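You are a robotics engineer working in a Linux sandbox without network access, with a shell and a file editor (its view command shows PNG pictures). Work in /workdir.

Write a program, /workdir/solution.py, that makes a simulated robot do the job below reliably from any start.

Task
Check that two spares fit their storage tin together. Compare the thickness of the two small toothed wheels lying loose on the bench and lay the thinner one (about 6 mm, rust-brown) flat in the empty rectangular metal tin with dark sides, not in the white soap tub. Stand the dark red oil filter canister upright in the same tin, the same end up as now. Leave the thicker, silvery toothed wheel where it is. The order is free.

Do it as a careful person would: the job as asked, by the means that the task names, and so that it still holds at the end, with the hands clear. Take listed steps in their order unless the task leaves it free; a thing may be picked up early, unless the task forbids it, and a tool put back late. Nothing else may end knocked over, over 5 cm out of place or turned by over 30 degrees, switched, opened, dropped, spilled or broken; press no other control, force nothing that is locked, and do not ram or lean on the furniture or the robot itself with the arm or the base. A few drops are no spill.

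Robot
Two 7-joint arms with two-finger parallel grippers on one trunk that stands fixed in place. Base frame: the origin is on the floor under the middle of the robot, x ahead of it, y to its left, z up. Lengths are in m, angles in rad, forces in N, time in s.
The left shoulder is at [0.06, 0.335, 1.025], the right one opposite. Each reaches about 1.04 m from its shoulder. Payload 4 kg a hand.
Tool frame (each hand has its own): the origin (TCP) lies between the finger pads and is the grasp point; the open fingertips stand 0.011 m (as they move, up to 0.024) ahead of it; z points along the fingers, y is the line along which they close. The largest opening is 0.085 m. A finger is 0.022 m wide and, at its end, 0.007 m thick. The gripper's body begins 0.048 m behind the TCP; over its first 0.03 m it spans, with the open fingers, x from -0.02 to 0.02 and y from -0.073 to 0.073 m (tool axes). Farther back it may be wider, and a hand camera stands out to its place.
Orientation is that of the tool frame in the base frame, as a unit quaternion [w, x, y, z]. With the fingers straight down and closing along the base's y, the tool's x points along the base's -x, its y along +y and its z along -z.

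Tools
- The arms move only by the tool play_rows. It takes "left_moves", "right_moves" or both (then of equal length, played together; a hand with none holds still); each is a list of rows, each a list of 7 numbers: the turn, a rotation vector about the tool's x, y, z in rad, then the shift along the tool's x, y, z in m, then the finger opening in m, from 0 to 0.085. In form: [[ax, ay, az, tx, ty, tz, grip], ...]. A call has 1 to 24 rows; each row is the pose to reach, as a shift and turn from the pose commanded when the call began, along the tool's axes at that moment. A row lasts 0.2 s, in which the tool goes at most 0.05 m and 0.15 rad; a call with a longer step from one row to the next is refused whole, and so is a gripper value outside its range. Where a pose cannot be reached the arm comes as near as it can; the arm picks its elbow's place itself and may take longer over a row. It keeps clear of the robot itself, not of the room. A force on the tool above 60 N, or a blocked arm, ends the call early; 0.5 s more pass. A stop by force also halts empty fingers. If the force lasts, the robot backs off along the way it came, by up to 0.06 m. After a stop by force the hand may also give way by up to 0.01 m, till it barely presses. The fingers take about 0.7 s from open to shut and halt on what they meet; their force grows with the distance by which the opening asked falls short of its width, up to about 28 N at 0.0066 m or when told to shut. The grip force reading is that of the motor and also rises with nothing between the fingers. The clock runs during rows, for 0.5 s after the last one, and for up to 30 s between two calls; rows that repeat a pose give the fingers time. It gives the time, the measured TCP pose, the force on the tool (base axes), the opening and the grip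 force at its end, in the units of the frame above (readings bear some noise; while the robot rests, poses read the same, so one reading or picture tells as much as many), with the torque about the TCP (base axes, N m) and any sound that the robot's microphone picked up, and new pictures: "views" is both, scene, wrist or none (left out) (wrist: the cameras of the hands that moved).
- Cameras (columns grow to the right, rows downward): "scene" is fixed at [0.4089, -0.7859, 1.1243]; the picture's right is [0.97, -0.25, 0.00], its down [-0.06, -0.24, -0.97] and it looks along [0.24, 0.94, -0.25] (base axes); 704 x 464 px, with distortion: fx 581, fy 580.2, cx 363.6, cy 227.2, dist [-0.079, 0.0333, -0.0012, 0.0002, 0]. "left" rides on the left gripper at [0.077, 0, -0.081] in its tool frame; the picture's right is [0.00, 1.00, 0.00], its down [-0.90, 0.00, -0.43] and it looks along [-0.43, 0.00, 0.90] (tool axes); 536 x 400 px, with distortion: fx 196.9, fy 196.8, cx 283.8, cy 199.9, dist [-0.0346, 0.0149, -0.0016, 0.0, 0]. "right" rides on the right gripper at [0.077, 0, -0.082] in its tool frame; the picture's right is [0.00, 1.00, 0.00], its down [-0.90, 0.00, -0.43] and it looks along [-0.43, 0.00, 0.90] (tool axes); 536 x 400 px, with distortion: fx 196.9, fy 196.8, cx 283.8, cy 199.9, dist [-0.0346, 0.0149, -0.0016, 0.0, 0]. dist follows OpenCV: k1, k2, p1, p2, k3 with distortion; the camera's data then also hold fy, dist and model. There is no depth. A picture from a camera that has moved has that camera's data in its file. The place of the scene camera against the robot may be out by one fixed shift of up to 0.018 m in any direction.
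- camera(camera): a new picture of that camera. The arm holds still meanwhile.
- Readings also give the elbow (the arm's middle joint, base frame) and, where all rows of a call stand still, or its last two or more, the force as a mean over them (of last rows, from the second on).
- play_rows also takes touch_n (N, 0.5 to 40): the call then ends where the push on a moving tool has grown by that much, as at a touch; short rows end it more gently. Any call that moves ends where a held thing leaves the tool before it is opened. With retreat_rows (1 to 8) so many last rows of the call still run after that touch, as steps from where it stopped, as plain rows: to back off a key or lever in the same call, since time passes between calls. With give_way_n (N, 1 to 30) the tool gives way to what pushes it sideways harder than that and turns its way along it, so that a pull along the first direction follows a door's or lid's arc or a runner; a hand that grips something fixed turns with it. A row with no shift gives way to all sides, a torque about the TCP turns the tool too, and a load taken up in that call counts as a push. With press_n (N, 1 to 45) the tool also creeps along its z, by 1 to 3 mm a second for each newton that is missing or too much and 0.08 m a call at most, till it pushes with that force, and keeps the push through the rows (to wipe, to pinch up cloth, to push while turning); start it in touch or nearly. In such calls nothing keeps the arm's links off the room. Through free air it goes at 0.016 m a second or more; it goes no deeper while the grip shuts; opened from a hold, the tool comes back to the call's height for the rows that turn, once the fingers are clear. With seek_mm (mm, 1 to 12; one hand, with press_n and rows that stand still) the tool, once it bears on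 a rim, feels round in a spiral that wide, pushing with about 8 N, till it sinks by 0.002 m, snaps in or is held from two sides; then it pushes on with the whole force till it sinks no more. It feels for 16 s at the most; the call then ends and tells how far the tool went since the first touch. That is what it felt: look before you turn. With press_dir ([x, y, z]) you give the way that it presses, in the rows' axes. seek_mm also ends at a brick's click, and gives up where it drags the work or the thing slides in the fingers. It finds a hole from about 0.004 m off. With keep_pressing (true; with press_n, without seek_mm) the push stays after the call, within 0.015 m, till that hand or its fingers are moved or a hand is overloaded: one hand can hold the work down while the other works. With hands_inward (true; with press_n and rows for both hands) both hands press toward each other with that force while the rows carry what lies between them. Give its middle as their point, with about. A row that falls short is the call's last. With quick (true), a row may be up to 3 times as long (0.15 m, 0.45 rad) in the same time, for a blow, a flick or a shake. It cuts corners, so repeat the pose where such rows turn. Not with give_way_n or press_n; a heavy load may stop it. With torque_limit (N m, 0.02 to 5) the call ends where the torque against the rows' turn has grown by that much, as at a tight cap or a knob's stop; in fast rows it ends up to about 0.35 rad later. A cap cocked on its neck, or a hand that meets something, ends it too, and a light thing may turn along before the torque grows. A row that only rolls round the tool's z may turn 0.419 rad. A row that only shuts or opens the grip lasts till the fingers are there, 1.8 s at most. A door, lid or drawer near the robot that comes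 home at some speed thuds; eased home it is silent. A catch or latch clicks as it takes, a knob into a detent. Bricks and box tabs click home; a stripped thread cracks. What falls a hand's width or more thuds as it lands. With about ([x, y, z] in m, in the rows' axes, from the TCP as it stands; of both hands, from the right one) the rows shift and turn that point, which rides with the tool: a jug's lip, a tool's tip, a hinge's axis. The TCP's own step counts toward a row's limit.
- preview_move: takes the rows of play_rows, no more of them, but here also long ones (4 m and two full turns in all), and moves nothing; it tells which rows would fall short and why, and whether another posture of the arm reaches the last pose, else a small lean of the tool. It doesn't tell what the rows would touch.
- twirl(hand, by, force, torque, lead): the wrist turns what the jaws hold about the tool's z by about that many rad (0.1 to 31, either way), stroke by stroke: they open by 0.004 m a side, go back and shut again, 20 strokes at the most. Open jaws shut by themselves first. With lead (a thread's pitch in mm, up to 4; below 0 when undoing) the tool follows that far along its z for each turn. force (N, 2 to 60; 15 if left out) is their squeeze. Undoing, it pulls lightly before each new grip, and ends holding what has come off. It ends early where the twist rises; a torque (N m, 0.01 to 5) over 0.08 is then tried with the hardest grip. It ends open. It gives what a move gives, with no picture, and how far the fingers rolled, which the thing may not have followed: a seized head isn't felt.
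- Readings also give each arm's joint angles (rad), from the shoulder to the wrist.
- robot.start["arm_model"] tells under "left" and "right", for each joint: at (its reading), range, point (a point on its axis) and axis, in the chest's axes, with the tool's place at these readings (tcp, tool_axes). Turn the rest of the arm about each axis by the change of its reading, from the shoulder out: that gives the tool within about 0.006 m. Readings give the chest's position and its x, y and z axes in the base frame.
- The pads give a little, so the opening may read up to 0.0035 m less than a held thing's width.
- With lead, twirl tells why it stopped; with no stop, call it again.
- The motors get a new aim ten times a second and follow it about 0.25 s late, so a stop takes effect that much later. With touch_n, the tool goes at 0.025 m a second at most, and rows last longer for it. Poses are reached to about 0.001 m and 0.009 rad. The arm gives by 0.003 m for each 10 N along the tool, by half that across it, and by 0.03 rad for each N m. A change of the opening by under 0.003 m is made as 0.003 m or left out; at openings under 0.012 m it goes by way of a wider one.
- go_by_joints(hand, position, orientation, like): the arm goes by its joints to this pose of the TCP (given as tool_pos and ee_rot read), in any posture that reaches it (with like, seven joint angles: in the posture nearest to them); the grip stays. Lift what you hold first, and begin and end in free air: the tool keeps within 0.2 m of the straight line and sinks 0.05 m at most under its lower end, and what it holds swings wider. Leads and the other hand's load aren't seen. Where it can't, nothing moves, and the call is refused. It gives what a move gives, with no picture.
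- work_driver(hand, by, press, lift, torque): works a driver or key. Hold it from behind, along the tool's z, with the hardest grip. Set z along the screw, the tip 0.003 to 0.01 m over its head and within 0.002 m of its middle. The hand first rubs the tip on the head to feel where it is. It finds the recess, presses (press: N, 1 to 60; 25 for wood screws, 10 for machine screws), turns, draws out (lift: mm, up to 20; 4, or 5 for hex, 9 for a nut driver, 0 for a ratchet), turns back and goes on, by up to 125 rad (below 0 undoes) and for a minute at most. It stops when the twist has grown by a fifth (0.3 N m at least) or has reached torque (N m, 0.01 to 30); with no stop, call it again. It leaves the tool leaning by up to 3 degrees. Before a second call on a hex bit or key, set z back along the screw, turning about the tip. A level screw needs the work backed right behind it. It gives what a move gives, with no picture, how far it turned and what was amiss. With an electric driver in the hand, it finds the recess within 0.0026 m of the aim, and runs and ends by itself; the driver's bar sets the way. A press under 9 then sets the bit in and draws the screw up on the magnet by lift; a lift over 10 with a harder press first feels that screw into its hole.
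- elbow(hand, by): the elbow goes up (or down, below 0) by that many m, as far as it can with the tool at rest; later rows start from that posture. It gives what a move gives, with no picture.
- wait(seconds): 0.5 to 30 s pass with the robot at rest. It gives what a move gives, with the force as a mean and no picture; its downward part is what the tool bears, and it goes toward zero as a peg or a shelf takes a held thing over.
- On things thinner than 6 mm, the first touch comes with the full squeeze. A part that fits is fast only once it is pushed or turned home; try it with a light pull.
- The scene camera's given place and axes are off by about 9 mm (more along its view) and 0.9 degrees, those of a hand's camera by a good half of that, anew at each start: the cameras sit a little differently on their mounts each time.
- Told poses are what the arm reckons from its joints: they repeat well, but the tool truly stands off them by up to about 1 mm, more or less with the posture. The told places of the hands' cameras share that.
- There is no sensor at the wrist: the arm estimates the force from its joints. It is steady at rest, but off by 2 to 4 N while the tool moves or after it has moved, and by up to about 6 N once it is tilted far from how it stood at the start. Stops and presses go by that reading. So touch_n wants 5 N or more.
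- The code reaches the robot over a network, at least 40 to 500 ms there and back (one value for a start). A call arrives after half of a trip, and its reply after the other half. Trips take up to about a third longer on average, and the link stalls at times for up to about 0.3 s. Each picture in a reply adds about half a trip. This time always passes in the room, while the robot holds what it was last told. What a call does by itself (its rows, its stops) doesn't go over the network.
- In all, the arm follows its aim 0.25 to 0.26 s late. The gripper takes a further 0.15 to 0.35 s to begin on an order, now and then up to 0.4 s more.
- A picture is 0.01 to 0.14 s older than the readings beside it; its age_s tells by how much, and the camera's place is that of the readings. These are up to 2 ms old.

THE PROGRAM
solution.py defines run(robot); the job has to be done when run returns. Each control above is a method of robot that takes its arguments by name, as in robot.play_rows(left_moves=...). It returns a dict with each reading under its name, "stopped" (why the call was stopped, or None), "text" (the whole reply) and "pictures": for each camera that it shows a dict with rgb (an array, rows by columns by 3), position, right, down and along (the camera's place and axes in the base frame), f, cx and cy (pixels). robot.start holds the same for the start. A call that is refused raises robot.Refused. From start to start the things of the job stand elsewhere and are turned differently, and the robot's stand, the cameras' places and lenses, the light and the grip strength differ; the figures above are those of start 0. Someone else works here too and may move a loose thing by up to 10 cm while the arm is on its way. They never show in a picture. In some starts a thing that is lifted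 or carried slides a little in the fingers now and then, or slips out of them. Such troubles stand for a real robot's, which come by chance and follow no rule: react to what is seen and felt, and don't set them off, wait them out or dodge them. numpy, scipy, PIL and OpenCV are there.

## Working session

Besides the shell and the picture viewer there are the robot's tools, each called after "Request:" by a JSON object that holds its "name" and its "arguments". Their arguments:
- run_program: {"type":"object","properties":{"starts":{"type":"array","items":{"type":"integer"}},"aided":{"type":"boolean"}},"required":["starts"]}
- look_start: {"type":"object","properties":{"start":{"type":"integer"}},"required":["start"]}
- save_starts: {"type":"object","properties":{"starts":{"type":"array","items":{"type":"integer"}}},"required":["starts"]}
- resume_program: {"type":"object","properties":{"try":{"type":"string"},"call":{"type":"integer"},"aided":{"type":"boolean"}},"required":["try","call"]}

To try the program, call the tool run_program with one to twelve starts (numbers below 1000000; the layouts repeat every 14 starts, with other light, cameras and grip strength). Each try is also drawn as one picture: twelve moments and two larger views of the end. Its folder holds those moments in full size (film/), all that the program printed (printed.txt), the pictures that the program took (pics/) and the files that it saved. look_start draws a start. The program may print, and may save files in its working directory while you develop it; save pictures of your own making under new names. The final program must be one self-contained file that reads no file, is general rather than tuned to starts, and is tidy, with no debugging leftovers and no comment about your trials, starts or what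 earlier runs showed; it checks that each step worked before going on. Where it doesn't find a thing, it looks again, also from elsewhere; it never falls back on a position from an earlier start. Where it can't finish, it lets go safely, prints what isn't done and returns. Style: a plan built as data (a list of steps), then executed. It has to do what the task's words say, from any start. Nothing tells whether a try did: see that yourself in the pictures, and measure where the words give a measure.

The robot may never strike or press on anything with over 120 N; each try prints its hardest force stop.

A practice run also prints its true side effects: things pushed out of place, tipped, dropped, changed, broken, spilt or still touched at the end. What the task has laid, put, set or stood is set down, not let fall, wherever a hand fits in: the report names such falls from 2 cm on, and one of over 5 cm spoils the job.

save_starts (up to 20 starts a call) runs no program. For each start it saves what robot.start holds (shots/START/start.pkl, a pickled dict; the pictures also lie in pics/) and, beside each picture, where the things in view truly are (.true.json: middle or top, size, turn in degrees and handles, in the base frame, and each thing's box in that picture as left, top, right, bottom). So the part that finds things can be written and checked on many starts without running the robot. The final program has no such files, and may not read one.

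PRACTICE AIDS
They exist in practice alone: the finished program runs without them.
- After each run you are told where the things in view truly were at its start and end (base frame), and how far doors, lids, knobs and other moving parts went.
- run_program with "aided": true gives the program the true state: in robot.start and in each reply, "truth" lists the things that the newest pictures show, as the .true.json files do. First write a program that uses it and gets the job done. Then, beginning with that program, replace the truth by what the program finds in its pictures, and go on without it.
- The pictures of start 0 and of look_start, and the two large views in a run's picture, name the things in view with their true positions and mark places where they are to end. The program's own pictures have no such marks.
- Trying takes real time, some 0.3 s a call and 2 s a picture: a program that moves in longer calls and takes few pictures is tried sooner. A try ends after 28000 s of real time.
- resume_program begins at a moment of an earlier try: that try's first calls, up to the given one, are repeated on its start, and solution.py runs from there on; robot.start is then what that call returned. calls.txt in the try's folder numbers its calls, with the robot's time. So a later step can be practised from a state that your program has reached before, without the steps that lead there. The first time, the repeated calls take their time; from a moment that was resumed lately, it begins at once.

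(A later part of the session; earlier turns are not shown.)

```bash
cd /workdir && cat $(ls src/*.py | tail -2)
```

```text
# ------------------------------------------------------------------ moving the arms

MOST_ROWS = 24
TURN_PER_ROW = 0.12
TOUCH = 6.0     # N
ROOMY_POSTURE = [0.0, 0.8, 0.0, 1.3, 0.0, 1.0, 0.0]     # joint angles far from all their ends


class Trouble(Exception):
    """A step went otherwise than planned; a fresh look and another try may mend it."""


def rows_between(start, goal, step):
    turn = np.hypot(goal.yaw - start.yaw, goal.tilt - start.tilt)
    return 1 + int(max(np.linalg.norm(goal.position - start.position) / step, turn / TURN_PER_ROW))


class Arms:
    """The robot's controls, in terms of poses."""

    def __init__(self, robot):
        self.robot = robot
        self.readings = dict(robot.start)
        self.grip = dict.fromkeys(SIDE, WIDE_OPEN)

    def frame(self, hand):
        w, x, y, z = self.readings[f"{hand}_ee_rot"]
        return np.array(self.readings[f"{hand}_tool_pos"]), Rotation.from_quat([x, y, z, w]).as_matrix()

    def pose(self, hand):
        position, axes = self.frame(hand)
        yaw = np.arctan2(axes[0, 1], -axes[1, 1])
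        return Pose(position, yaw, np.arctan2(axes[:, 2] @ heading(yaw), -axes[2, 2]))

    def opening(self, hand):
        return self.readings[f"{hand}_opening"]

    def is_cramped(self, hand):
        """Whether the camera faces the robot, the shoulder is bent back or a joint is near its end."""
        angles = np.array(self.readings[f"{hand}_joint angles"])
        return abs(self.pose(hand).yaw) > 2.8 or angles[1] < 0 or np.abs(angles[::2]).max() > 2.2

    def call(self, control, **arguments):
        """Make a move; gives why it was stopped, if it was."""
        try:
            self.readings.update(control(**arguments))
        except self.robot.Refused as refusal:
            raise Trouble(f"a move was refused: {refusal}") from refusal
        return self.readings["stopped"]

    def play(self, rows, **options):
        moves = {f"{hand}_moves": np.array(rows[hand], float).tolist() for hand in rows}
        return self.call(self.robot.play_rows, **moves, **options)

    def go_by_joints(self, hand, pose):
        x, y, z, w = Rotation.from_matrix(pose.axes).as_quat().tolist()
        return self.call(self.robot.go_by_joints, hand=hand, position=pose.position.tolist(),
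                         orientation=[w, x, y, z], like=ROOMY_POSTURE)

    def row(self, hand, pose):
        position, axes = self.frame(hand)
        turn = Rotation.from_matrix(axes.T @ pose.axes).as_rotvec()
        shift = (pose.within_reach(hand, FULL_REACH + 0.003).position - position) @ axes
        return [*turn, *shift, self.grip[hand]]

    def move(self, goals, step=0.04, **options):
        """Take hands straight to poses, by at most step a row; gives why that was stopped, if it was."""
        for _ in range(4):
            starts = {hand: self.pose(hand) for hand in goals}
            count = max(rows_between(starts[hand], goal, step) for hand, goal in goals.items())
            parts = np.minimum(np.arange(1, count + 3) / count, 1)[:MOST_ROWS]
            stopped = self.play({hand: [self.row(hand, starts[hand].toward(goal, part)) for part in parts]
                                 for hand, goal in goals.items()}, **options)
            if stopped or count < MOST_ROWS:
                break
        return stopped

    def miss(self, hand, goal):
        """How far a hand is from a pose, counting a turn by what it does 0.1 m from the TCP."""
        position, axes = self.frame(hand)
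        turn = Rotation.from_matrix(axes.T @ goal.axes).magnitude()
        return max(np.linalg.norm(position - goal.position), 0.1 * turn)

    def set_grip(self, hand, opening):
        self.grip[hand] = opening
        self.play({hand: [[0, 0, 0, 0, 0, 0, opening]] * 2})

    def view(self, hand, mount):
        self.readings.update(self.robot.camera(camera=hand))
        return View(hand, self.readings["pictures"][hand], *self.frame(hand), self.opening(hand), mount)


# ------------------------------------------------------------------ the job

# Camera places for looking the bench over: x, y of the left and of the right camera, height
# over the bench, and the hands' yaw and tilt.  The second round looks from elsewhere.
SURVEYS = (((0.72, 0.22, -0.22, 0.33, 0.0, 0.38), (0.78, 0.33, -0.15, 0.26, 0.79, 0.21),
            (0.78, 0.22, -0.22, 0.24, 0.0, 0.63), (0.78, 0.15, -0.33, 0.26, -0.79, 0.28)),
           ((0.62, 0.36, -0.12, 0.27, 0.3, 0.45), (0.80, 0.42, -0.42, 0.27, 0.0, 0.55),
            (0.62, 0.12, -0.36, 0.27, -0.3, 0.45), (0.84, 0.14, -0.14, 0.25, 0.0, 0.6)))
# Camera places for a close look, from the point looked at: along the arm's line and across it.
SIDE_BY_SIDE = ((-0.045, -0.06), (-0.045, 0.06))
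ALL_ROUND = ((-0.11, 0.0), (0.01, -0.09), (0.01, 0.09))
LOOK_HEIGHT = 0.235
PARKED = {hand: Pose(np.array([0.5, 0.45 * side, 1.03]), 0.0, 0.1) for hand, side in SIDE.items()}
SQUEEZE = 0.008         # how much narrower than a thing the fingers are told to shut
MOST_SAG = 0.008        # by which a load may slide down in the fingers and still be carried


@dataclass
class Load:
    """What a hand holds: its middle and axis in the tool frame, and where it showed at first."""
    hand: str
    kind: Kind
    middle: np.ndarray
    axis: np.ndarray
    release: float
    shown: np.ndarray = None

    def at(self, pose):
        return Thing.around(self.kind, pose.place(self.middle), pose.axes @ self.axis)


class Job:
    def __init__(self, robot):
        self.arms = Arms(robot)
        self.scene = Scene()
        self.planner = Planner(self.scene)
        self.mounts = {hand: np.zeros(6) for hand in SIDE}
        self.survey_views = []
        self.load = None
        self.thickness = {}
        self.inspected = False

    # -------------------------------------------------------------- moving

    def go(self, hand, goal, step=0.04, within=0.004):
        """Take a hand straight to a pose, and make sure that it got there."""
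        for _ in range(3):
            self.check_stop(self.arms.move({hand: goal}, step))
            if self.arms.miss(hand, goal) < within:
                return
        if self.arms.miss(hand, goal) > max(within, 0.003):
            self.planner.failed.append((hand, goal))
            raise Trouble(f"the {hand} arm fell short of a pose")

    def check_stop(self, stopped, touching=False):
        load = self.load
        if load and ("left the tool" in (stopped or "")
                     or self.arms.opening(load.hand) < 2 * load.kind.radius - 0.005):
            self.let_go()
            raise Trouble(f"the {load.kind.name} slipped out of the fingers")
        if stopped and not touching:
            raise Trouble(f"a move was stopped: {stopped}")

    def touch_down(self, hand, goal):
        """Lower a hand till it meets something near a pose; gives how far over the pose that was."""
        for height, step in ((0.005, 0.005), (-0.012, 0.001)):
            stopped = self.arms.move({hand: goal.shifted(UP * height)}, step, touch_n=TOUCH)
            self.check_stop(stopped, touching=True)
            if stopped:
                break
        return self.arms.pose(hand).position[2] - goal.position[2]

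    def rise(self, hand):
        """Take an empty hand up and away from the things, and open it."""
        start = self.arms.pose(hand)
        for height, step in ((0.07, 0.01), (TRAVEL_HEIGHT, 0.03)):
            if self.arms.pose(hand).position[2] < self.scene.bench + height - 0.02:
                self.arms.move({hand: start.at_height(self.scene.bench + height)}, step)
        self.arms.grip[hand] = WIDE_OPEN

    def travel(self, hand, goal):
        """Take an empty hand to a pose over the things, with the other hand out of its way."""
        for other in SIDE:
            if other != hand and self.arms.miss(other, PARKED[other]) > 0.03:
                self.rise(other)
                self.arms.move({other: PARKED[other]})
        self.go(hand, goal.within_reach(hand), within=0.02)

    def park(self):
        for hand in SIDE:
            self.rise(hand)
        self.arms.move(PARKED)

    def parked(self):
        return all(self.arms.miss(hand, PARKED[hand]) < 0.05 for hand in SIDE)

    def unwind(self):
        """Park each cramped arm in a roomy posture; one that is low, or can't, is first drawn back."""
        for hand in filter(self.arms.is_cramped, SIDE):
            if self.arms.pose(hand).position[2] > PARKED[hand].position[2] - 0.03:
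                with suppress(Trouble):
                    self.arms.go_by_joints(hand, PARKED[hand])
            if self.arms.is_cramped(hand):
                self.rise(hand)
                self.arms.move({hand: replace(PARKED[hand], yaw=self.arms.pose(hand).yaw)})

    def unwound(self):
        return not any(map(self.arms.is_cramped, SIDE))

    # -------------------------------------------------------------- looking

    def view(self, hand):
        view = self.arms.view(hand, self.mounts[hand])
        read_colours(view, self.scene.bench)
        return view

    def views_of(self, point, offsets=SIDE_BY_SIDE):
        """Close views of a point, by the hand that is nearer or already at work."""
        hand = min(SIDE, key=lambda hand: np.linalg.norm(point - SHOULDER[hand])
                   + 0.06 * (self.arms.miss(hand, PARKED[hand]) < 0.03))
        yaw, views = bearing(hand, point), []
        for along, across in offsets:
            camera = point + along * heading(yaw) + across * heading(yaw + np.pi / 2)
            camera[2] = self.scene.bench + LOOK_HEIGHT
            tilt = CAMERA_PITCH - np.arctan(along / LOOK_HEIGHT)
            self.travel(hand, Pose.putting(CAMERA_IN_TOOL, camera, yaw, tilt))
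            views.append(self.view(hand))
        return views

    def survey(self):
        """Look the bench over with both hands, and learn from it how their cameras are mounted."""
        scene, views = self.scene, []
        for x, left, right, height, yaw, tilt in SURVEYS[len(self.survey_views) // 8 % 2]:
            cameras = np.array([[x, y, scene.bench + height] for y in (left, right)])
            poses = {hand: Pose.putting(CAMERA_IN_TOOL, at, yaw, tilt).within_reach(hand)
                     for hand, at in zip(SIDE, cameras)}
            self.check_stop(self.arms.move(poses))
            views += [self.view(hand) for hand in SIDE]
        self.survey_views += views
        if not scene.is_mapped():
            self.mounts, scene.bench, support = calibrate(self.survey_views, scene.bench)
            for view in self.survey_views:
                read_colours(view, scene.bench)
            if min(support.values()) < 60 and len(self.survey_views) < 16:
                raise Trouble("the views overlap too little to tell how the cameras are mounted")
        scene.update(views, set(scene.missing))
        if not scene.is_mapped() and scene.missing <= {THICK_WHEEL}:
            scene.map_bench(self.survey_views)

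    def inspect(self, *kinds, offsets=SIDE_BY_SIDE):
        """Take a close look at things; at the tin and what is in it too, if they are near it."""
        scene = self.scene
        point = np.mean([scene[kind].middle for kind in kinds], axis=0)
        views = self.views_of(point, offsets)
        if np.linalg.norm(point - scene[TIN].middle) < 0.09:
            kinds = {TIN, *kinds, *filter(scene.over_tin, SPARES)}
        scene.update(views, kinds)
        return views

    def find(self, kind):
        """Look for a thing where it was, then from all round that place, then all over the bench."""
        scene = self.scene
        for offsets in (SIDE_BY_SIDE, ALL_ROUND):
            if kind in scene.places and not scene.sees(kind):
                self.inspect(kind, offsets=offsets)
        if not scene.sees(kind):
            self.survey()
        if not scene.sees(kind):
            if kind is THIN_WHEEL and apart(scene[FILTER], scene[kind]) < 0.07:
                self.stand_filter_aside()
            raise Trouble(f"the {kind.name} is hidden or gone")

    def compare_wheels(self):
        for kind in (THICK_WHEEL, THIN_WHEEL):
            self.find(kind)
            views = self.inspect(kind)
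            if not self.scene.sees(kind):
                raise Trouble(f"the {kind.name} is not where it was")
            self.thickness[kind] = wheel_thickness(views, self.scene[kind], self.scene.bench)
        print(f"The brown wheel is about {1000 * self.thickness[THIN_WHEEL]:.0f} mm thick, "
              f"the silvery one about {1000 * self.thickness[THICK_WHEEL]:.0f} mm.")

    def brown_wheel_is_thinner(self):
        return self.thickness.get(THIN_WHEEL, np.inf) < self.thickness.get(THICK_WHEEL, 0)

    def inspect_tin(self):
        self.inspect(*SPARES)
        self.inspected = True

    def aim(self, hand, kind, pose, tolerance):
        """Look at a thing from where the hand is, and give the pose shifted along with it."""
        before = self.scene[kind]
        self.scene.update([self.view(hand)], {kind})
        if not self.scene.sees(kind) or apart(self.scene[kind], before) > tolerance:
            self.scene.missing.add(kind)
            raise Trouble(f"the {kind.name} is not where it was")
        return pose.shifted((self.scene[kind].middle - before.middle) * [1, 1, 0])

    def watch_load(self):
        """See whether the load has slid in the fingers; gives the view, with the load left out."""
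        load, kind = self.load, self.load.kind
        view, pose = self.view(load.hand), self.arms.pose(load.hand)
        self.check_stop(None)
        thing = load.at(pose)
        fit = fit_thing([view], thing, leeway=IN_HAND[kind], yaw=pose.yaw)
        if fit and fit.match > 0.5:
            shown = pose.local(fit.middle)
            if load.shown is None:
                load.shown = shown
            elif np.linalg.norm(shown - load.shown) > 0.0018:
                load.middle, load.shown = load.middle + shown - load.shown, shown
        view.hide(ring_points(thing, [(height, kind.radius + 0.002) for height in (0, kind.height)]))
        return view

    # -------------------------------------------------------------- handling

    def approach(self, kind, choice):
        """Bring the fingertips just over a thing, looking at it on the way; gives the pose to go to."""
        hand, pose, bench = choice.hand, choice.pose, self.scene.bench
        self.arms.grip[hand] = choice.opening
        self.travel(hand, pose.at_height(bench + TRAVEL_HEIGHT + 0.02))
        pose = self.aim(hand, kind, pose, 0.008)
        height = max(self.scene[kind].top, bench + FILTER.height) + 0.01
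        hover = pose.at_height(height, finger_corner(0.0, pose.tilt))
        self.go(hand, hover.within_reach(hand, FULL_REACH), within=0.0015)
        self.inspected = False
        return self.aim(hand, kind, pose, 0.005)

    def grasp(self, kind, choice, release):
        """Go down round a thing and grip it."""
        hand, off = choice.hand, 0.0
        pose = self.approach(kind, choice)
        if kind is THIN_WHEEL and self.scene.rests(kind):
            # The fingers lengthen as they shut, so feel the surface and back off by that much.
            touching = pose.at_height(self.scene[kind].foot[2], finger_corner(choice.opening, pose.tilt))
            self.go(hand, touching.shifted(UP * 0.035), step=0.02, within=0.0015)
            off = self.touch_down(hand, touching)
            if -0.008 < off < 0.0035:
                pose = pose.shifted(UP * off)
                self.go(hand, pose, within=0.0015)
        else:
            self.check_stop(self.arms.move({hand: pose}, 0.005, touch_n=TOUCH), touching=True)
        if self.arms.miss(hand, pose) > 0.003:
            self.scene.missing.add(kind)
            self.planner.failed.append((hand, pose))
            raise Trouble(f"the fingers did not get down round the {kind.name}")
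        self.aim(hand, kind, pose, 0.004)
        self.arms.set_grip(hand, 2 * kind.radius - SQUEEZE)
        thing, pose = self.scene[kind], self.arms.pose(hand)
        middle = pose.local(thing.middle + UP * off) * [1, 0, 1]
        self.load = Load(hand, kind, middle, thing.axis @ pose.axes, release)
        self.watch_load()

    def carrying(self, pose):
        """A pose, at the height at which the load clears the tin's rim."""
        load = self.load
        return pose.at_height(self.scene.bench + CARRY_HEIGHT + load.kind.height / 2, load.middle)

    def lift(self):
        """Raise the load and see that it came along; if it has slid far in the fingers, set it back."""
        load, start = self.load, self.arms.pose(self.load.hand)
        raised = self.carrying(start)
        self.go(load.hand, raised, step=0.01)
        self.watch_load()
        if self.carrying(start).position[2] - raised.position[2] > MOST_SAG:
            self.set_down(start, np.inf)
            raise Trouble(f"the {load.kind.name} slid in the fingers")

    def carry(self, goal):
        load = self.load
        start = self.arms.pose(load.hand)
        for pose in self.planner.way(load.hand, load.kind, load.middle, start, self.carrying(goal)):
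            self.go(load.hand, pose, step=0.02, within=0.0015)

    def let_go(self):
        """Open the fingers and take them up; the load is then to be looked for under them."""
        load, self.load = self.load, None
        xy = load.at(self.arms.pose(load.hand)).middle[:2]
        self.scene.places[load.kind] = Thing(load.kind, np.append(xy, self.scene.support(xy)))
        self.scene.missing.add(load.kind)
        self.arms.set_grip(load.hand, load.release)
        self.rise(load.hand)

    def set_down(self, goal, leeway):
        """Lower the load, and let go if it came to rest near the height expected; else lift it."""
        if self.touch_down(self.load.hand, goal) > leeway:
            self.planner.failed.append((self.load.hand, goal))
            self.lift()
            return False
        self.let_go()
        return True

    def set_down_on_bench(self, goal):
        load = self.load
        self.carry(goal)
        if not self.set_down(goal.at_height(self.scene.bench + load.kind.height / 2, load.middle), 0.015):
            raise Trouble(f"the {load.kind.name} could not be set down on the bench")

    def set_down_in_tin(self):
        """Carry the load over the tin, see the tin from there, and set the load down in it."""
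        load, scene = self.load, self.scene
        tilt, seen_from = self.arms.pose(load.hand).tilt, None
        for _ in range(8):
            goal = self.planner.stance_in_tin(load.hand, tilt, load.kind, load.middle).pose
            if goal is None:
                break
            self.carry(goal)
            if seen_from and self.arms.miss(load.hand, seen_from) < 0.008 and self.set_down(goal, 0.0045):
                return
            scene.update([self.watch_load()], {TIN}, held=load.kind)
            if not scene.sees(TIN):
                break
            seen_from = self.arms.pose(load.hand)
        raise Trouble(f"the {load.kind.name} could not be set down in the tin")

    def put_in_tin(self, kind):
        """Take a thing to the tin; if no hand can as things stand, make room for it."""
        transfer = self.planner.transfer(kind)
        if transfer.cost == np.inf:
            self.make_room()
            return
        self.grasp(kind, transfer.pick, kind.release)
        self.lift()
        if transfer.place:
            self.set_down_on_bench(transfer.place)
        else:
            self.set_down_in_tin()

    def make_room(self):
        if self.scene.over_tin(FILTER):
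            self.stand_filter_aside()
        else:
            self.drag_wheel()

    def drag_wheel(self):
        """Press the shut fingertips on the wheel and draw it to a better spot, where it lies flat."""
        stroke = self.planner.stroke()
        if stroke.cost == np.inf:
            raise Trouble("no hand can get at the thin wheel")
        hand = stroke.pick.hand
        start = self.approach(THIN_WHEEL, replace(stroke.pick, opening=WIDE_OPEN))
        self.scene.missing.add(THIN_WHEEL)
        self.arms.set_grip(hand, 0.0)
        self.touch_down(hand, start)
        self.arms.move({hand: stroke.place}, 0.003, touch_n=3 * TOUCH)
        self.rise(hand)

    def flatten_wheel(self):
        """Draw the wheel off what it leans on, if a look from all round shows that it does."""
        self.inspect(THIN_WHEEL, offsets=ALL_ROUND)
        if self.scene.sees(THIN_WHEEL) and not self.scene.is_level(THIN_WHEEL):
            self.make_room()

    def right_filter(self):
        """Stand the filter up, if a look from all round shows that it does not stand."""
        self.inspect(FILTER, offsets=ALL_ROUND)
        if self.scene.sees(FILTER) and not self.scene.rests(FILTER):
            self.stand_filter_aside()

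    def stand_filter_aside(self):
        transfer = self.planner.righting()
        if transfer.cost == np.inf:
            raise Trouble("no hand can get at the oil filter")
        self.grasp(FILTER, transfer.pick, transfer.pick.opening + 0.004)
        self.lift()
        self.set_down_on_bench(transfer.place)

    def back_off(self):
        """Set down whatever is held, on a free spot if that can be done, and raise the hands."""
        load = self.load
        if load:
            spot, pose = self.planner.free_spot(load.kind), self.arms.pose(load.hand)
            goal = self.planner.stance(load.hand, pose.tilt, load.kind, spot, load.middle, load.release).pose
            with suppress(Trouble):
                if goal:
                    self.lift()
                    self.set_down_on_bench(goal)
            with suppress(Trouble):
                if self.load:
                    self.set_down(self.arms.pose(load.hand).at_height(spot[2], load.middle), np.inf)
        if self.load:
            self.let_go()
        for hand in SIDE:
            self.rise(hand)


# ------------------------------------------------------------------ the plan

MOST_ACTS = 150


@dataclass
class Step:
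    """Something to bring about, how to tell that it holds, and how often to try in a row."""
    aim: str
    holds: Callable[[], bool]
    act: Callable[[], None]
    tries: int
    needed: bool = True
    tried: int = 0


def make_plan(job):
    scene = job.scene

    def see(kind):
        return Step(f"see where the {kind.name} is", partial(scene.sees, kind), partial(job.find, kind), 4)

    return [
        Step("give the arms' joints room", job.unwound, job.unwind, 4, needed=False),
        Step("find the tin, the wheels and the filter", scene.is_mapped, job.survey, 4),
        Step("see that the brown wheel is the thinner one", job.brown_wheel_is_thinner, job.compare_wheels, 4,
             needed=False),
        see(TIN),
        see(FILTER),
        Step("have the filter standing", partial(scene.rests, FILTER), job.right_filter, 16),
        see(THIN_WHEEL),
        Step("have the thin wheel lying level", partial(scene.is_level, THIN_WHEEL), job.flatten_wheel, 8),
        Step("lay the thin wheel flat in the tin", partial(scene.in_tin, THIN_WHEEL),
             partial(job.put_in_tin, THIN_WHEEL), 20),
        Step("leave room beside the wheel", job.planner.room_for_filter, job.make_room, 3, needed=False),
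        Step("stand the filter upright in the tin", scene.both_in_tin, partial(job.put_in_tin, FILTER), 20),
        Step("see both in the tin together", lambda: job.inspected, job.inspect_tin, 3),
        Step("take the hands clear", job.parked, job.park, 2),
    ]


def next_step(plan):
    """The first step that does not hold, passing over those not needed that are out of tries."""
    for step in plan:
        if step.holds():
            step.tried = 0
        elif step.needed or step.tried < step.tries:
            return step
    return None


def run(robot):
    job = Job(robot)
    plan = make_plan(job)
    for _ in range(MOST_ACTS):
        step = next_step(plan)
        if step is None or step.tried == step.tries:
            break
        step.tried += 1
        try:
            step.act()
        except Exception as trouble:    # whatever went wrong, a load has to be set down
            print(f"Trying to {step.aim}: {trouble}.")
            with suppress(Trouble):
                job.back_off()
    if not job.parked():
        with suppress(Trouble):
            job.park()
    undone = [step.aim for step in plan if not step.holds()]
    if undone:
        print(f"Not done: {'; '.join(undone)}.")
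    else:
        print("The thin wheel and the oil filter fit in the tin together.")
```

```bash
cd /workdir && cat src/40_scene.py src/50_planner.py
```

```text
# ------------------------------------------------------------------ what is known of the bench

LEVEL = 0.1
ASKEW = {THIN_WHEEL: 0.35, FILTER: 0.15}    # the least lean that can be told from none


class Area:
    """A part of the bench's plane, as an obstacle of some height."""

    def __init__(self, grid, mask, top):
        self.grid, self.top = grid, top
        outside, inside = ndimage.distance_transform_edt(~mask), ndimage.distance_transform_edt(mask)
        self.gaps = grid.pitch * (outside - inside)

    def distance(self, xy):
        return self.grid.look_up(self.gaps, xy)


def convincing(views, fit):
    if fit is None:
        return False
    if fit.kind is TIN:
        return fit.match > 0.25
    if fit.kind is FILTER:
        return fit.match > 0.62
    if fit.kind is THIN_WHEEL and fit.match > 0.45 and fit.contrast > 0.55:
        return True
    return fit.match > 0.35 and toothedness(views, fit) > 0.33


class Scene:
    """Where the things were last seen, and which of them have to be looked for."""

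    def __init__(self):
        self.bench = BENCH_HEIGHT
        self.grid = Grid(WORK_AREA, 0.002)
        self.places = {}
        self.missing = set(KINDS)
        self.clutter = self.off_bench = None

    def __getitem__(self, kind):
        return self.places[kind]

    def others(self, *kinds):
        return [place for kind, place in self.places.items() if kind not in kinds]

    def support(self, xy):
        tin = self.places.get(TIN)
        return tin.floor if tin and tin.inset(xy) > 0 else self.bench

    def raised(self, thing):
        """How far a level thing is over the bench or the tin's floor."""
        return thing.middle[2] - thing.kind.height / 2 - self.support(thing.middle[:2])

    def sees(self, kind):
        return kind not in self.missing

    def is_level(self, kind):
        return kind in self.places and self[kind].lean < LEVEL

    def rests(self, kind):
        """Whether a thing lies flat or stands upright, on the bench or on the tin's floor."""
        return self.is_level(kind) and self.raised(self[kind]) < 0.005

    def over_tin(self, kind):
        return kind in self.places and TIN in self.places and self[TIN].inset(self[kind].middle[:2]) > 0

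    def in_tin(self, kind):
        return self.over_tin(kind) and self.rests(kind) and self[TIN].holds(self[kind])

    def both_in_tin(self):
        if not (self.in_tin(THIN_WHEEL) and self.in_tin(FILTER)):
            return False
        return self[THIN_WHEEL].distance(self[FILTER].middle[:2]) > FILTER.radius - 0.004

    def is_mapped(self):
        return self.clutter is not None

    def map_bench(self, views):
        """Tell bare wood from the clutter on it and from the drop beyond its edge."""
        wood, count = mean_top_view(views, [np.float32(is_wood(blur(view.traits, 1.0))) for view in views],
                                    self.grid, self.bench)
        bare = ndimage.binary_opening(wood * count > 0.5 * np.minimum(count, 2) + 0.1, iterations=3)
        labels, _ = ndimage.label(bare)
        bare = labels == 1 + np.argmax(np.bincount(labels[bare] - 1))
        outline = cv2.convexHull(cv2.findNonZero(np.uint8(bare)))
        top = cv2.fillConvexPoly(np.zeros(bare.shape, np.uint8), outline, 1)
        clutter = ndimage.binary_erosion(top, iterations=8) & ~bare & (count > 0)
        for place in self.places.values():
            clutter &= np.linalg.norm(self.grid.xy - place.foot[:2], axis=-1) > place.kind.radius + 0.035
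        self.clutter = Area(self.grid, ndimage.binary_opening(clutter, iterations=3), self.bench + 0.04)
        self.off_bench = Area(self.grid, top == 0, self.bench)

    def update(self, views, wanted, held=None):
        """Take the wanted things' places from new views, and those of others if they have moved."""
        for kind in KINDS:
            if kind is THIN_WHEEL and self.sees(FILTER) and held is not FILTER:
                # In bright light the filter's top looks much like the wheel.
                for view in views:
                    view.hide(ring_points(self[FILTER], RINGS[FILTER][0]))
            if kind in wanted:
                self.note(kind, self.locate(views, kind))
            elif kind is not held and kind in self.places and self.has_gone(views, kind):
                found = self.locate(views, kind)
                if found and 0.006 < apart(found, self[kind]) < 0.15:
                    self.note(kind, found)

    def note(self, kind, place):
        if place is None:
            self.missing.add(kind)
            return
        self.missing.discard(kind)
        if kind is TIN and TIN in self.places:
            old = self[TIN]
            place.yaw = old.yaw + wrapped(place.yaw - old.yaw, np.pi)
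            for thing in filter(old.holds, self.others(TIN)):
                thing.foot[:2] = place.spot(old.local(thing.foot[:2]))[:2]
        self.places[kind] = place

    def has_gone(self, views, kind):
        """Whether the views show a thing's place well, and the thing not on it."""
        old = self[kind]
        outline = ring_points(Thing(kind, old.foot), [(kind.height, kind.radius)])
        near = [view for view in views
                if view.sees(outline) > 0.8 and np.linalg.norm(view.position - old.middle) < 0.3]
        if not near:
            return False
        fit = self.fit(near, old)
        return not convincing(near, fit) or apart(fit, old) > 0.006

    def locate(self, views, kind):
        """Look for a thing where it was, then all over the views."""
        fit = self.fit(views, self[kind]) if kind in self.places else None
        if convincing(views, fit):
            return fit
        if kind is TIN:
            guesses = tin_guesses(views, self.bench, self.grid)
        else:
            spots = blobs(views, kind, self.bench, self.grid)
            guesses = [Thing(kind, np.append(xy, self.bench)) for xy in spots]
        fits = [self.fit(views, guess) for guess in guesses]
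        return best_fit(fit for fit in fits if convincing(views, fit))

    def fit(self, views, guess):
        if guess.kind is TIN:
            return fit_tin(views, guess)
        tin, xy = self.places.get(TIN), guess.middle[:2]
        if len(views) == 1 and (guess.lean > LEVEL or self.raised(guess) > 0.005):
            return fit_thing(views, guess, tin)
        resting = fit_thing(views, Thing(guess.kind, np.append(xy, self.support(xy))), tin)
        if len(views) == 1 or guess.kind is THICK_WHEEL or resting is None or resting.match < 0.25:
            return resting
        free = fit_anyhow(views, resting, tin)
        gain = free.match - resting.match if free else 0.0
        if gain > 0.03 and free.lean > ASKEW[free.kind]:
            return free
        if gain > 0.06 and self.raised(free) > 0.012:
            return free.turned(UP)
        return resting


# ------------------------------------------------------------------ choosing the hand and its poses

# Places for the middle of either spare in the tin's own axes, and the slack that each leaves
# to the walls and for the other spare.
SPOTS = np.mgrid[-33:34, -15:16].reshape(2, -1).T / 1000
WALL_SLACK = np.min(TIN_INNER - np.abs(SPOTS), axis=1) - FILTER.radius

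WIDEST_TURN = np.radians(100)       # of the hand's yaw from the line of the arm
TURNS = sorted(np.linspace(-WIDEST_TURN, WIDEST_TURN, 31), key=abs)
TILTS = np.radians(np.arange(0, 55, 3))
ALL_TILTS = np.radians(np.arange(-36, 61, 4))
TURNING_GRIP = np.array([0.0, 0.0, 0.013])      # the middle of a filter that is to be turned


def slack_beside(spot):
    """The slack that the second spare has on each spot, with the first one on this spot."""
    between = np.linalg.norm(SPOTS - spot, axis=1) - FILTER.radius - THIN_WHEEL.radius
    return np.minimum(between, WALL_SLACK)


ROOM_LEFT = np.array([slack_beside(spot).max() for spot in SPOTS])


@dataclass(frozen=True)
class Choice:
    """A pose for a hand, how wide the fingers are in it, and how awkward it is."""
    cost: float = np.inf
    hand: str = None
    pose: Pose = None
    opening: float = None


@dataclass(frozen=True)
class Transfer:
    """The poses in which to take a thing and to put it on the bench; with no place, in the tin."""
    cost: float = np.inf
    pick: Choice = None
    place: Pose = None


def cheapest(choices):
    return min(choices, key=lambda choice: choice.cost)


def shortfall(gap, wanted):
    return (np.maximum(wanted - gap, 0) / wanted) ** 2


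class Planner:
    def __init__(self, scene):
        self.scene = scene
        self.failed = []        # poses that did not work out, as (hand, pose)
        self.reserve = 0.0      # of reach and of room, kept back while planning ahead

    def strain(self, hand, pose):
        """How awkward a pose is for the arm, with the lift from it."""
        stretch = max(pose.stretch(hand), pose.shifted(UP * CARRY_HEIGHT).stretch(hand))
        if stretch > FULL_REACH - 2 * self.reserve:
            return np.inf
        failures = sum(other == hand and tried.is_like(pose) for other, tried in self.failed)
        turn = pose.yaw - bearing(hand, pose.position)
        return ((max(stretch - EASY_REACH, 0) / 0.03) ** 2 + 0.2 * turn ** 2
                + 0.75 * pose.tilt ** 2 + 2 * failures)

    def judged(self, hand, pose, opening, obstacles, best=Choice(), cost=0.0):
        """The better of a choice and a new pose, which has to keep clear of the obstacles."""
        cost += self.strain(hand, pose)
        if cost < best.cost:
            points = pose.place(hand_points(opening))
            gap = clearance(points, obstacles)
            cost += 3 * shortfall(gap, 0.012) + 10 * shortfall(gap, 0.003) if gap > 0.001 else np.inf
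            cost += 3 * shortfall(clearance(points, [self.scene.clutter]), 0.012)
        return Choice(cost, hand, pose, opening) if cost < best.cost else best

    def stance(self, hand, tilt, kind, middle, held, opening):
        """The best pose in which the point held of the tool frame is at a thing's middle."""
        best = Choice()
        for turn in TURNS:
            pose = Pose.putting(held, middle, bearing(hand, middle) + turn, tilt)
            best = self.judged(hand, pose, opening, self.scene.others(kind), best)
        return best

    def stance_in_tin(self, hand, tilt, kind, held):
        """The best pose to set a thing down in the tin, clear of the walls and the other spare."""
        scene, tin = self.scene, self.scene[TIN]
        other = FILTER if kind is THIN_WHEEL else THIN_WHEEL
        room = slack_beside(tin.local(scene[other].middle[:2])) if scene.over_tin(other) else ROOM_LEFT
        straight, half = bearing(hand, tin.foot), UP * kind.height / 2
        central = Pose.putting(held, tin.spot(np.zeros(2)) + half, tin.yaw, tilt)
        fingers = central.place(hand_points(2 * kind.radius))
        fingers = tin.local(fingers[fingers[:, 2] < tin.top - 0.0005 + self.reserve, :2])
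        best = Choice()
        for turn in np.radians(np.arange(0, 360, 3)):
            yaw = straight + wrapped(tin.yaw + turn - straight)
            if abs(yaw - straight) > WIDEST_TURN:
                continue
            slack = np.minimum(WALL_SLACK, room)
            if len(fingers):
                turned = fingers @ Tin(tin.foot, turn).axes
                beside = np.minimum(TIN_INNER - turned.max(0) - SPOTS, TIN_INNER + turned.min(0) + SPOTS)
                slack = np.minimum(slack, beside.min(1))
            merit = slack + 0.05 * room + 0.02 * WALL_SLACK
            for end in (SPOTS[:, 0] > 0, SPOTS[:, 0] < 0):
                spot = np.argmax(np.where(end, merit, -1))
                if slack[spot] > self.reserve / 2:
                    pose = Pose.putting(held, tin.spot(SPOTS[spot]) + half, yaw, tilt)
                    best = self.judged(hand, pose, kind.release, scene.others(kind, TIN), best,
                                       6 * shortfall(slack[spot], 0.005))
        return best

    def room_for_filter(self):
        scene = self.scene
        if scene.both_in_tin() or not scene.in_tin(THIN_WHEEL):
            return scene.both_in_tin()
        return slack_beside(scene[TIN].local(scene[THIN_WHEEL].middle[:2])).max() > 0.002

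    def room_at(self, kind, xy):
        """How far places are from all that is in a thing's way, and from the bench's edge."""
        scene = self.scene
        areas = scene.others(kind) + [scene.clutter, scene.off_bench]
        return np.min([area.distance(xy) for area in areas], axis=0)

    def free_spot(self, kind, hands=SIDE):
        """Where a thing's middle would be on a spot of bare bench that some hands get at easily."""
        scene, cells = self.scene, self.scene.grid.xy[::5, ::5].reshape(-1, 2)
        gaps = self.room_at(kind, cells) * (scene[TIN].inset(cells) < 0)
        reach = np.max([np.linalg.norm(cells - SHOULDER[hand][:2], axis=1) for hand in hands], axis=0)
        best = cells[np.argmin(reach + 2 * shortfall(gaps, 0.08))]
        return np.append(best, scene.bench + kind.height / 2)

    def transfer(self, kind):
        """The best way to get a thing into the tin: at one go, or by way of a free spot."""
        middle, spot = self.scene[kind].middle, self.free_spot(kind)
        opening = kind.release + 0.003 if self.scene.in_tin(kind) else kind.approach
        direct, to_spot, from_spot = [], [], []
        self.reserve = 0.002
        for hand, tilt in product(SIDE, TILTS):
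            held = grip_point(kind, tilt)
            pick = self.stance(hand, tilt, kind, middle, held, opening)
            on_spot = self.stance(hand, tilt, kind, spot, held, kind.approach)
            in_tin = self.stance_in_tin(hand, tilt, kind, held)
            direct.append(Transfer(pick.cost + in_tin.cost, pick))
            to_spot.append(Transfer(pick.cost + on_spot.cost, pick, on_spot.pose))
            from_spot.append(on_spot.cost + in_tin.cost)
        self.reserve = 0.0
        relay = cheapest(to_spot)
        return cheapest(direct + [replace(relay, cost=relay.cost + min(from_spot) + 2)])

    def grips_on_filter(self, hand):
        """Ways to take the filter however it lies: each a choice, and whether it bears turning.

        Inside the tin, where the fingers may not get down beside it, they can pinch it over the rim.
        """
        scene, thing = self.scene, self.scene[FILTER]
        in_tin = scene.over_tin(FILTER)
        for turn, tilt in product(TURNS, ALL_TILTS):
            pose = Pose.putting(TURNING_GRIP, thing.middle, bearing(hand, thing.middle) + turn, tilt)
            skew = abs(thing.axis @ pose.axes[:, 1])
            if 0.06 < skew < 0.985:
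                continue
            width = FILTER.height if skew > 0.5 else 2 * FILTER.radius
            opening = width + (0.008 if in_tin else 0.014)
            if clearance(pose.place(hand_points(width)), [scene[TIN]]) > 0.001:     # shut, they pinch no wall
                yield self.judged(hand, pose, opening, scene.others(FILTER), cost=skew / 2), True
            if in_tin and tilt >= 0:
                over_rim = np.append(thing.middle[:2], max(scene[TIN].top + 0.002, thing.middle[2] - 0.01))
                tip = finger_corner(width, tilt) * [min(tilt / 0.3, 1), 1, 1]
                pinch = Pose.putting(tip, over_rim, pose.yaw, tilt)
                yield self.judged(hand, pinch, opening, scene.others(FILTER), cost=4 - 2 * skew), False

    def righting(self):
        """The best way to stand the filter on a free spot.

        Where the wrist cannot turn it so far at one go, it is laid there with its cap toward the arm.
        """
        thing, transfers = self.scene[FILTER], [Transfer()]
        for hand in SIDE:
            spot = self.free_spot(FILTER, [hand])
            outward = bearing(hand, spot)
            places = [Pose.putting(TURNING_GRIP, spot, outward + turn, tilt)
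                      for turn, tilt in product(TURNS, ALL_TILTS)]
            costs = np.array([self.judged(hand, place, FILTER.approach, self.scene.others(FILTER)).cost
                              for place in places])
            frames = np.array([place.axes for place in places])
            tilts = np.array([place.tilt for place in places])
            for pick, firm in self.grips_on_filter(hand):
                if pick.pose is None:
                    continue
                axis = thing.axis @ pick.pose.axes
                caps = frames @ unit(axis * ([0, 1, 0] if abs(axis[1]) > 0.5 else [1, 0, 1]))
                lying = 10 + 2 * caps @ heading(outward)
                total = costs + np.select([caps[:, 2] > 0.999, np.abs(caps[:, 2]) < 0.04], [0, lying], np.inf)
                total += 0 if firm else 30 * np.abs(tilts - pick.pose.tilt)
                transfers.append(Transfer(pick.cost + total.min(), pick, places[total.argmin()]))
        return cheapest(transfers)

    def better_spot(self):
        """Where to drag the wheel: if it lies in the tin, to an end; else to where it has more room."""
        scene, tin, xy = self.scene, self.scene[TIN], self.scene[THIN_WHEEL].middle[:2]
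        if scene.in_tin(THIN_WHEEL):
            return tin.spot(np.array([np.copysign(SPOTS.max() - 0.002, tin.local(xy)[0]), 0.0]))[:2]
        spots = xy + np.concatenate([0.025 * CIRCLE, 0.035 * CIRCLE])
        spots = spots[(tin.inset(spots) > 0) == scene.over_tin(THIN_WHEEL)]
        room = self.room_at(THIN_WHEEL, spots) - 0.05 * np.linalg.norm(spots - tin.foot[:2], axis=1)
        return spots[np.argmax(room)]

    def stroke(self):
        """The poses between which the shut fingertips, pressed on the wheel, drag it to a better spot."""
        scene, wheel, to = self.scene, self.scene[THIN_WHEEL], self.better_spot()
        start = np.append(wheel.middle[:2], (wheel.middle[2] + wheel.top) / 2)
        end = np.append(to, scene.support(to) + THIN_WHEEL.height - 0.003)
        strokes = []
        for hand, tilt, turn in product(SIDE, TILTS[::2], TURNS):
            tip, yaw = finger_corner(0.0, tilt) * [min(tilt / 0.1, 1), 1, 1], bearing(hand, start) + turn
            first, last = (self.judged(hand, Pose.putting(tip, at, yaw, tilt), 0.0, scene.others(THIN_WHEEL))
                           for at in (start, end))
            strokes.append(Transfer(first.cost + last.cost + 2 * tilt, first, last.pose))
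        return cheapest(strokes)

    def way(self, hand, kind, held, start, goal):
        """The poses by which to carry a thing: low, over the bench and round what stands on it."""
        scene = self.scene
        tall = [thing for thing in scene.others(kind) if thing.top > scene.bench + TIN_HEIGHT + 0.005]
        no_landing = [(scene.off_bench, 30), (scene.clutter, 10)]
        no_landing += [(thing, 2) for thing in scene.others(kind, *filter(scene.in_tin, SPARES))]
        underside = held + ring_points(Thing.around(kind, np.zeros(3)), [(0, kind.radius)])[::4] @ start.axes
        body = np.concatenate([hand_points(2 * kind.radius)[::5], underside])

        aside = np.cross(UP, goal.position - start.position)
        aside /= max(np.linalg.norm(aside), 0.05)
        over = [pose.shifted(UP * (FILTER.height - TIN_HEIGHT)).within_reach(hand) for pose in (start, goal)]
        ways = [[goal], over + [goal]]
        ways += [[start.toward(goal, part).shifted(aside * offset), goal]
                 for part in (0.2, 0.5, 0.8) for offset in np.linspace(-0.18, 0.18, 12)]

        def cost(way):
            poses = [a.toward(b, part) for a, b in zip([start] + way, way) for part in np.linspace(0, 1, 16)]
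            if max(pose.stretch(hand) for pose in poses) > FULL_REACH + 0.003:
                return np.inf
            path = np.array([pose.place(held) for pose in poses])
            risk = 30 * shortfall(np.array([clearance(pose.place(body), tall) for pose in poses]), 0.012)
            risk += 10 * (path[:, 2] > path[0, 2] + 0.01)
            for area, weight in no_landing:
                risk += weight * shortfall(area.distance(path[:, :2]), kind.radius + 0.015)
            return np.linalg.norm(np.diff(path, axis=0), axis=1) @ (1 + risk[1:])

        return min(ways, key=cost)
```

```bash
cd /workdir && cat src/10_geometry.py
```

```text
"""Lay the thin toothed wheel and stand the oil filter in the metal tin.

Lengths are in m and angles in rad, in the robot's base frame.  The hands work with their
cameras on the side away from the robot, and lean outward where the arm needs the reach.
"""
from contextlib import suppress
from dataclasses import dataclass, field, replace
from functools import lru_cache, partial
from itertools import combinations, product
from typing import Callable

import cv2
import numpy as np
from scipy import ndimage, optimize
from scipy.spatial.transform import Rotation

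# ------------------------------------------------------------------ the robot and the things

UP = np.array([0.0, 0.0, 1.0])
SIDE = {"left": 1.0, "right": -1.0}
SHOULDER = {hand: np.array([0.06, 0.335 * side, 1.025]) for hand, side in SIDE.items()}
WRIST_TO_TCP = 0.3095
EASY_REACH, FULL_REACH = 0.705, 0.730       # from the shoulder to the wrist
WIDE_OPEN = 0.085
FINGER_HALF_WIDTH = 0.011

BENCH_HEIGHT = 0.80                         # a first guess; it is measured by sight and touch
WORK_AREA = ((0.45, 1.10), (-0.62, 0.62))   # x and y of what the hands can get at

TIN_OUTER = np.array([0.060, 0.0425])       # half length and half width
TIN_INNER = np.array([0.057, 0.0395])
TIN_HEIGHT, TIN_FLOOR = 0.029, 0.004
CARRY_HEIGHT = TIN_HEIGHT + 0.012           # of a carried thing's foot, over the bench
TRAVEL_HEIGHT = 0.13                        # of an empty hand's TCP, over the bench


@dataclass(frozen=True)
class Kind:
    """A thing's size, and how the fingers take it."""
    name: str
    radius: float
    height: float
    grip_height: float = 0.0    # of the fingers' lowest corner, over the thing's foot
    approach: float = 0.0       # opening on the way down to it
    release: float = 0.0        # opening that lets it go inside the tin


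THIN_WHEEL = Kind("thin wheel", 0.024, 0.006, 0.0005, 0.058, 0.051)
THICK_WHEEL = Kind("thick wheel", 0.028, 0.012)
FILTER = Kind("oil filter", 0.024, 0.056, 0.029, 0.066, 0.058)
TIN = Kind("tin", 0.07, TIN_HEIGHT)
KINDS = (TIN, FILTER, THICK_WHEEL, THIN_WHEEL)
SPARES = (THIN_WHEEL, FILTER)


@dataclass
class Thing:
    """Where a round thing is: the middle of its underside, and its axis from there up."""
    kind: Kind
    foot: np.ndarray
    axis: np.ndarray = field(default_factory=UP.copy)
    match: float = 1.0          # how well its outline lay on the views
    contrast: float = 1.0       # how much more of its colour lay inside that outline than round it

    @staticmethod
    def around(kind, middle, axis=UP):
        return Thing(kind, middle - axis * kind.height / 2, axis)

    @property
    def middle(self):
        return self.foot + self.axis * self.kind.height / 2

    @property
    def lean(self):
        return float(np.arccos(np.clip(self.axis[2], -1, 1)))

    @property
    def top(self):
        rise = abs(self.axis[2]) * self.kind.height / 2 + np.sin(self.lean) * self.kind.radius
        return self.middle[2] + rise

    def turned(self, axis):
        return replace(self, foot=self.middle - axis * self.kind.height / 2, axis=axis)

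    def distance(self, xy):
        """Level distance from points to the thing's outline; negative inside it."""
        radius = self.kind.radius + np.sin(self.lean) * self.kind.height / 4
        return np.linalg.norm(xy - self.middle[:2], axis=-1) - radius


@dataclass
class Tin:
    """Where the tin is: the middle of its underside, and the direction of its long sides."""
    foot: np.ndarray
    yaw: float
    match: float = 1.0
    kind = TIN

    @property
    def middle(self):
        return self.foot + UP * TIN_HEIGHT / 2

    @property
    def axes(self):
        return np.array([heading(self.yaw)[:2], heading(self.yaw + np.pi / 2)[:2]])

    @property
    def top(self):
        return self.foot[2] + TIN_HEIGHT

    @property
    def floor(self):
        return self.foot[2] + TIN_FLOOR

    def local(self, xy):
        return (xy - self.foot[:2]) @ self.axes.T

    def spot(self, local):
        return np.append(self.foot[:2] + local @ self.axes, self.floor)

    def inset(self, xy):
        """How far points lie inside the walls."""
        return np.min(TIN_INNER - np.abs(self.local(xy)), axis=-1)

    def distance(self, xy):
        """Level distance from points to the walls, from either side."""
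        beyond = np.abs(self.local(xy)) - TIN_OUTER
        outside = np.linalg.norm(np.maximum(beyond, 0), axis=-1) + np.minimum(beyond.max(-1), 0)
        return np.maximum(outside, self.inset(xy))

    def holds(self, thing):
        return self.inset(thing.middle[:2]) > thing.kind.radius - 0.004


def heading(yaw):
    return np.array([np.cos(yaw), np.sin(yaw), 0.0])


def bearing(hand, point):
    """The direction from a shoulder to a point."""
    dx, dy = point[:2] - SHOULDER[hand][:2]
    return float(np.arctan2(dy, dx))


def unit(vector):
    return vector / np.linalg.norm(vector)


def square_to(axis):
    """Two directions at right angles to an axis and to each other."""
    across = unit(np.cross(axis, np.eye(3)[np.argmin(np.abs(axis))]))
    return np.array([across, np.cross(axis, across)])


def wrapped(angle, period=2 * np.pi):
    return (angle + period / 2) % period - period / 2


def apart(first, second):
    return float(np.linalg.norm(first.middle - second.middle))


def tool_axes(yaw, tilt):
    """The tool's axes with its fingers down, leaning by tilt toward yaw and closing level."""
    z = np.sin(tilt) * heading(yaw) - np.cos(tilt) * UP
    x = np.cos(tilt) * heading(yaw) + np.sin(tilt) * UP
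    return np.column_stack([x, np.cross(z, x), z])


@dataclass(frozen=True)
class Pose:
    """A pose of the tool."""
    position: np.ndarray
    yaw: float
    tilt: float

    @property
    def axes(self):
        return tool_axes(self.yaw, self.tilt)

    @staticmethod
    def putting(tool_point, at, yaw, tilt):
        """The pose that brings a point of the tool frame to a place."""
        return Pose(at - tool_axes(yaw, tilt) @ tool_point, yaw, tilt)

    def shifted(self, by):
        return replace(self, position=self.position + by)

    def at_height(self, z, tool_point=np.zeros(3)):
        """The pose, raised or lowered to bring a point of the tool frame to a height."""
        return self.shifted(UP * (z - self.place(tool_point)[2]))

    def place(self, tool_points):
        return self.position + tool_points @ self.axes.T

    def local(self, points):
        return (points - self.position) @ self.axes

    def toward(self, other, part):
        return Pose(self.position + part * (other.position - self.position),
                    self.yaw + part * (other.yaw - self.yaw),
                    self.tilt + part * (other.tilt - self.tilt))

    def is_like(self, other):
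        """Whether two poses differ in little but their height."""
        return (np.linalg.norm(self.position[:2] - other.position[:2]) < 0.03
                and abs(self.yaw - other.yaw) < 0.2 and abs(self.tilt - other.tilt) < 0.12)

    def stretch(self, hand):
        """How far the wrist is from the shoulder."""
        return np.linalg.norm(self.position - WRIST_TO_TCP * self.axes[:, 2] - SHOULDER[hand])

    def within_reach(self, hand, reach=FULL_REACH - 0.01):
        """The pose, drawn level toward the shoulder as far as the arm needs."""
        wrist = self.position - WRIST_TO_TCP * self.axes[:, 2] - SHOULDER[hand]
        excess = np.linalg.norm(wrist[:2]) - np.sqrt(max(reach ** 2 - wrist[2] ** 2, 0))
        return self.shifted(-max(excess, 0) * unit(wrist * [1, 1, 0]))


def tip_length(opening):
    """How far the fingertips stand ahead of the TCP: they swing on links as they close."""
    sideways = 0.037 - (0.0854 - opening) / 2
    return np.sqrt(0.0575 ** 2 - sideways ** 2) - 0.033


def finger_corner(opening, tilt):
    """The middle between the fingers' lowest corners, in the tool frame."""
    return np.array([-np.copysign(FINGER_HALF_WIDTH, tilt), 0.0, tip_length(opening)])


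def hand_boxes(opening):
    """The gripper as boxes in the tool frame: ranges of x, y and z."""
    gap, tip = opening / 2, tip_length(opening)
    one_side = [((-0.011, 0.011), (gap, gap + 0.007), (tip - 0.006, tip)),
                ((-0.011, 0.011), (gap, gap + 0.0135), (tip - 0.0375, tip - 0.006)),
                ((-0.0135, 0.0135), (gap, gap + 0.031), (tip - 0.046, tip - 0.0375)),
                ((-0.02, 0.02), (max(gap - 0.008, 0), gap + 0.031), (-0.078, tip - 0.044))]
    other_side = [(x, (-y[1], -y[0]), z) for x, y, z in one_side]
    body = [((-0.02, 0.02), (-0.04, 0.04), (-0.078, -0.048)),
            ((-0.04, 0.04), (-0.04, 0.04), (-0.12, -0.095)),
            ((-0.06, -0.035), (-0.018, 0.018), (-0.12, -0.083))]
    return one_side + other_side + body


@lru_cache(maxsize=None)
def hand_points(opening):
    """Points all over the gripper and its camera, in the tool frame."""
    camera = ((0.063, 0.097), (-0.014, 0.014), (-0.108, -0.075))
    points = []
    for box in hand_boxes(opening) + [camera]:
        pitch = 0.0045 if box[2][1] > -0.005 else 0.009
        lines = [np.linspace(low, high, int(np.ceil((high - low) / pitch)) + 1) for low, high in box]
        grid = np.stack(np.meshgrid(*lines, indexing="ij"), axis=-1)
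        skin = np.ones(grid.shape[:3], bool)
        skin[1:-1, 1:-1, :-1] = False
        points.append(grid[skin])
    return np.concatenate(points)


def grip_point(kind, tilt):
    """Where a standing thing's middle should be in the tool frame for the pads to hold it well."""
    ahead = min(FINGER_HALF_WIDTH, max(0.0015, kind.height / 16) / max(np.tan(tilt), 1e-6))
    from_corner = np.array([ahead, 0, kind.height / 2 - kind.grip_height])
    return finger_corner(2 * kind.radius, tilt) + from_corner @ tool_axes(0, tilt)


def clearance(points, obstacles):
    """The least gap between points and things, on a way straight down to where the points are."""
    least = 1.0
    for obstacle in obstacles:
        low = points[points[:, 2] < obstacle.top + 0.02]
        if len(low):
            level, over = obstacle.distance(low[:, :2]), low[:, 2] - obstacle.top
            gaps = np.where(over > 0, np.hypot(np.maximum(level, 0), over), level)
            least = min(least, float(gaps.min()))
    return least
```

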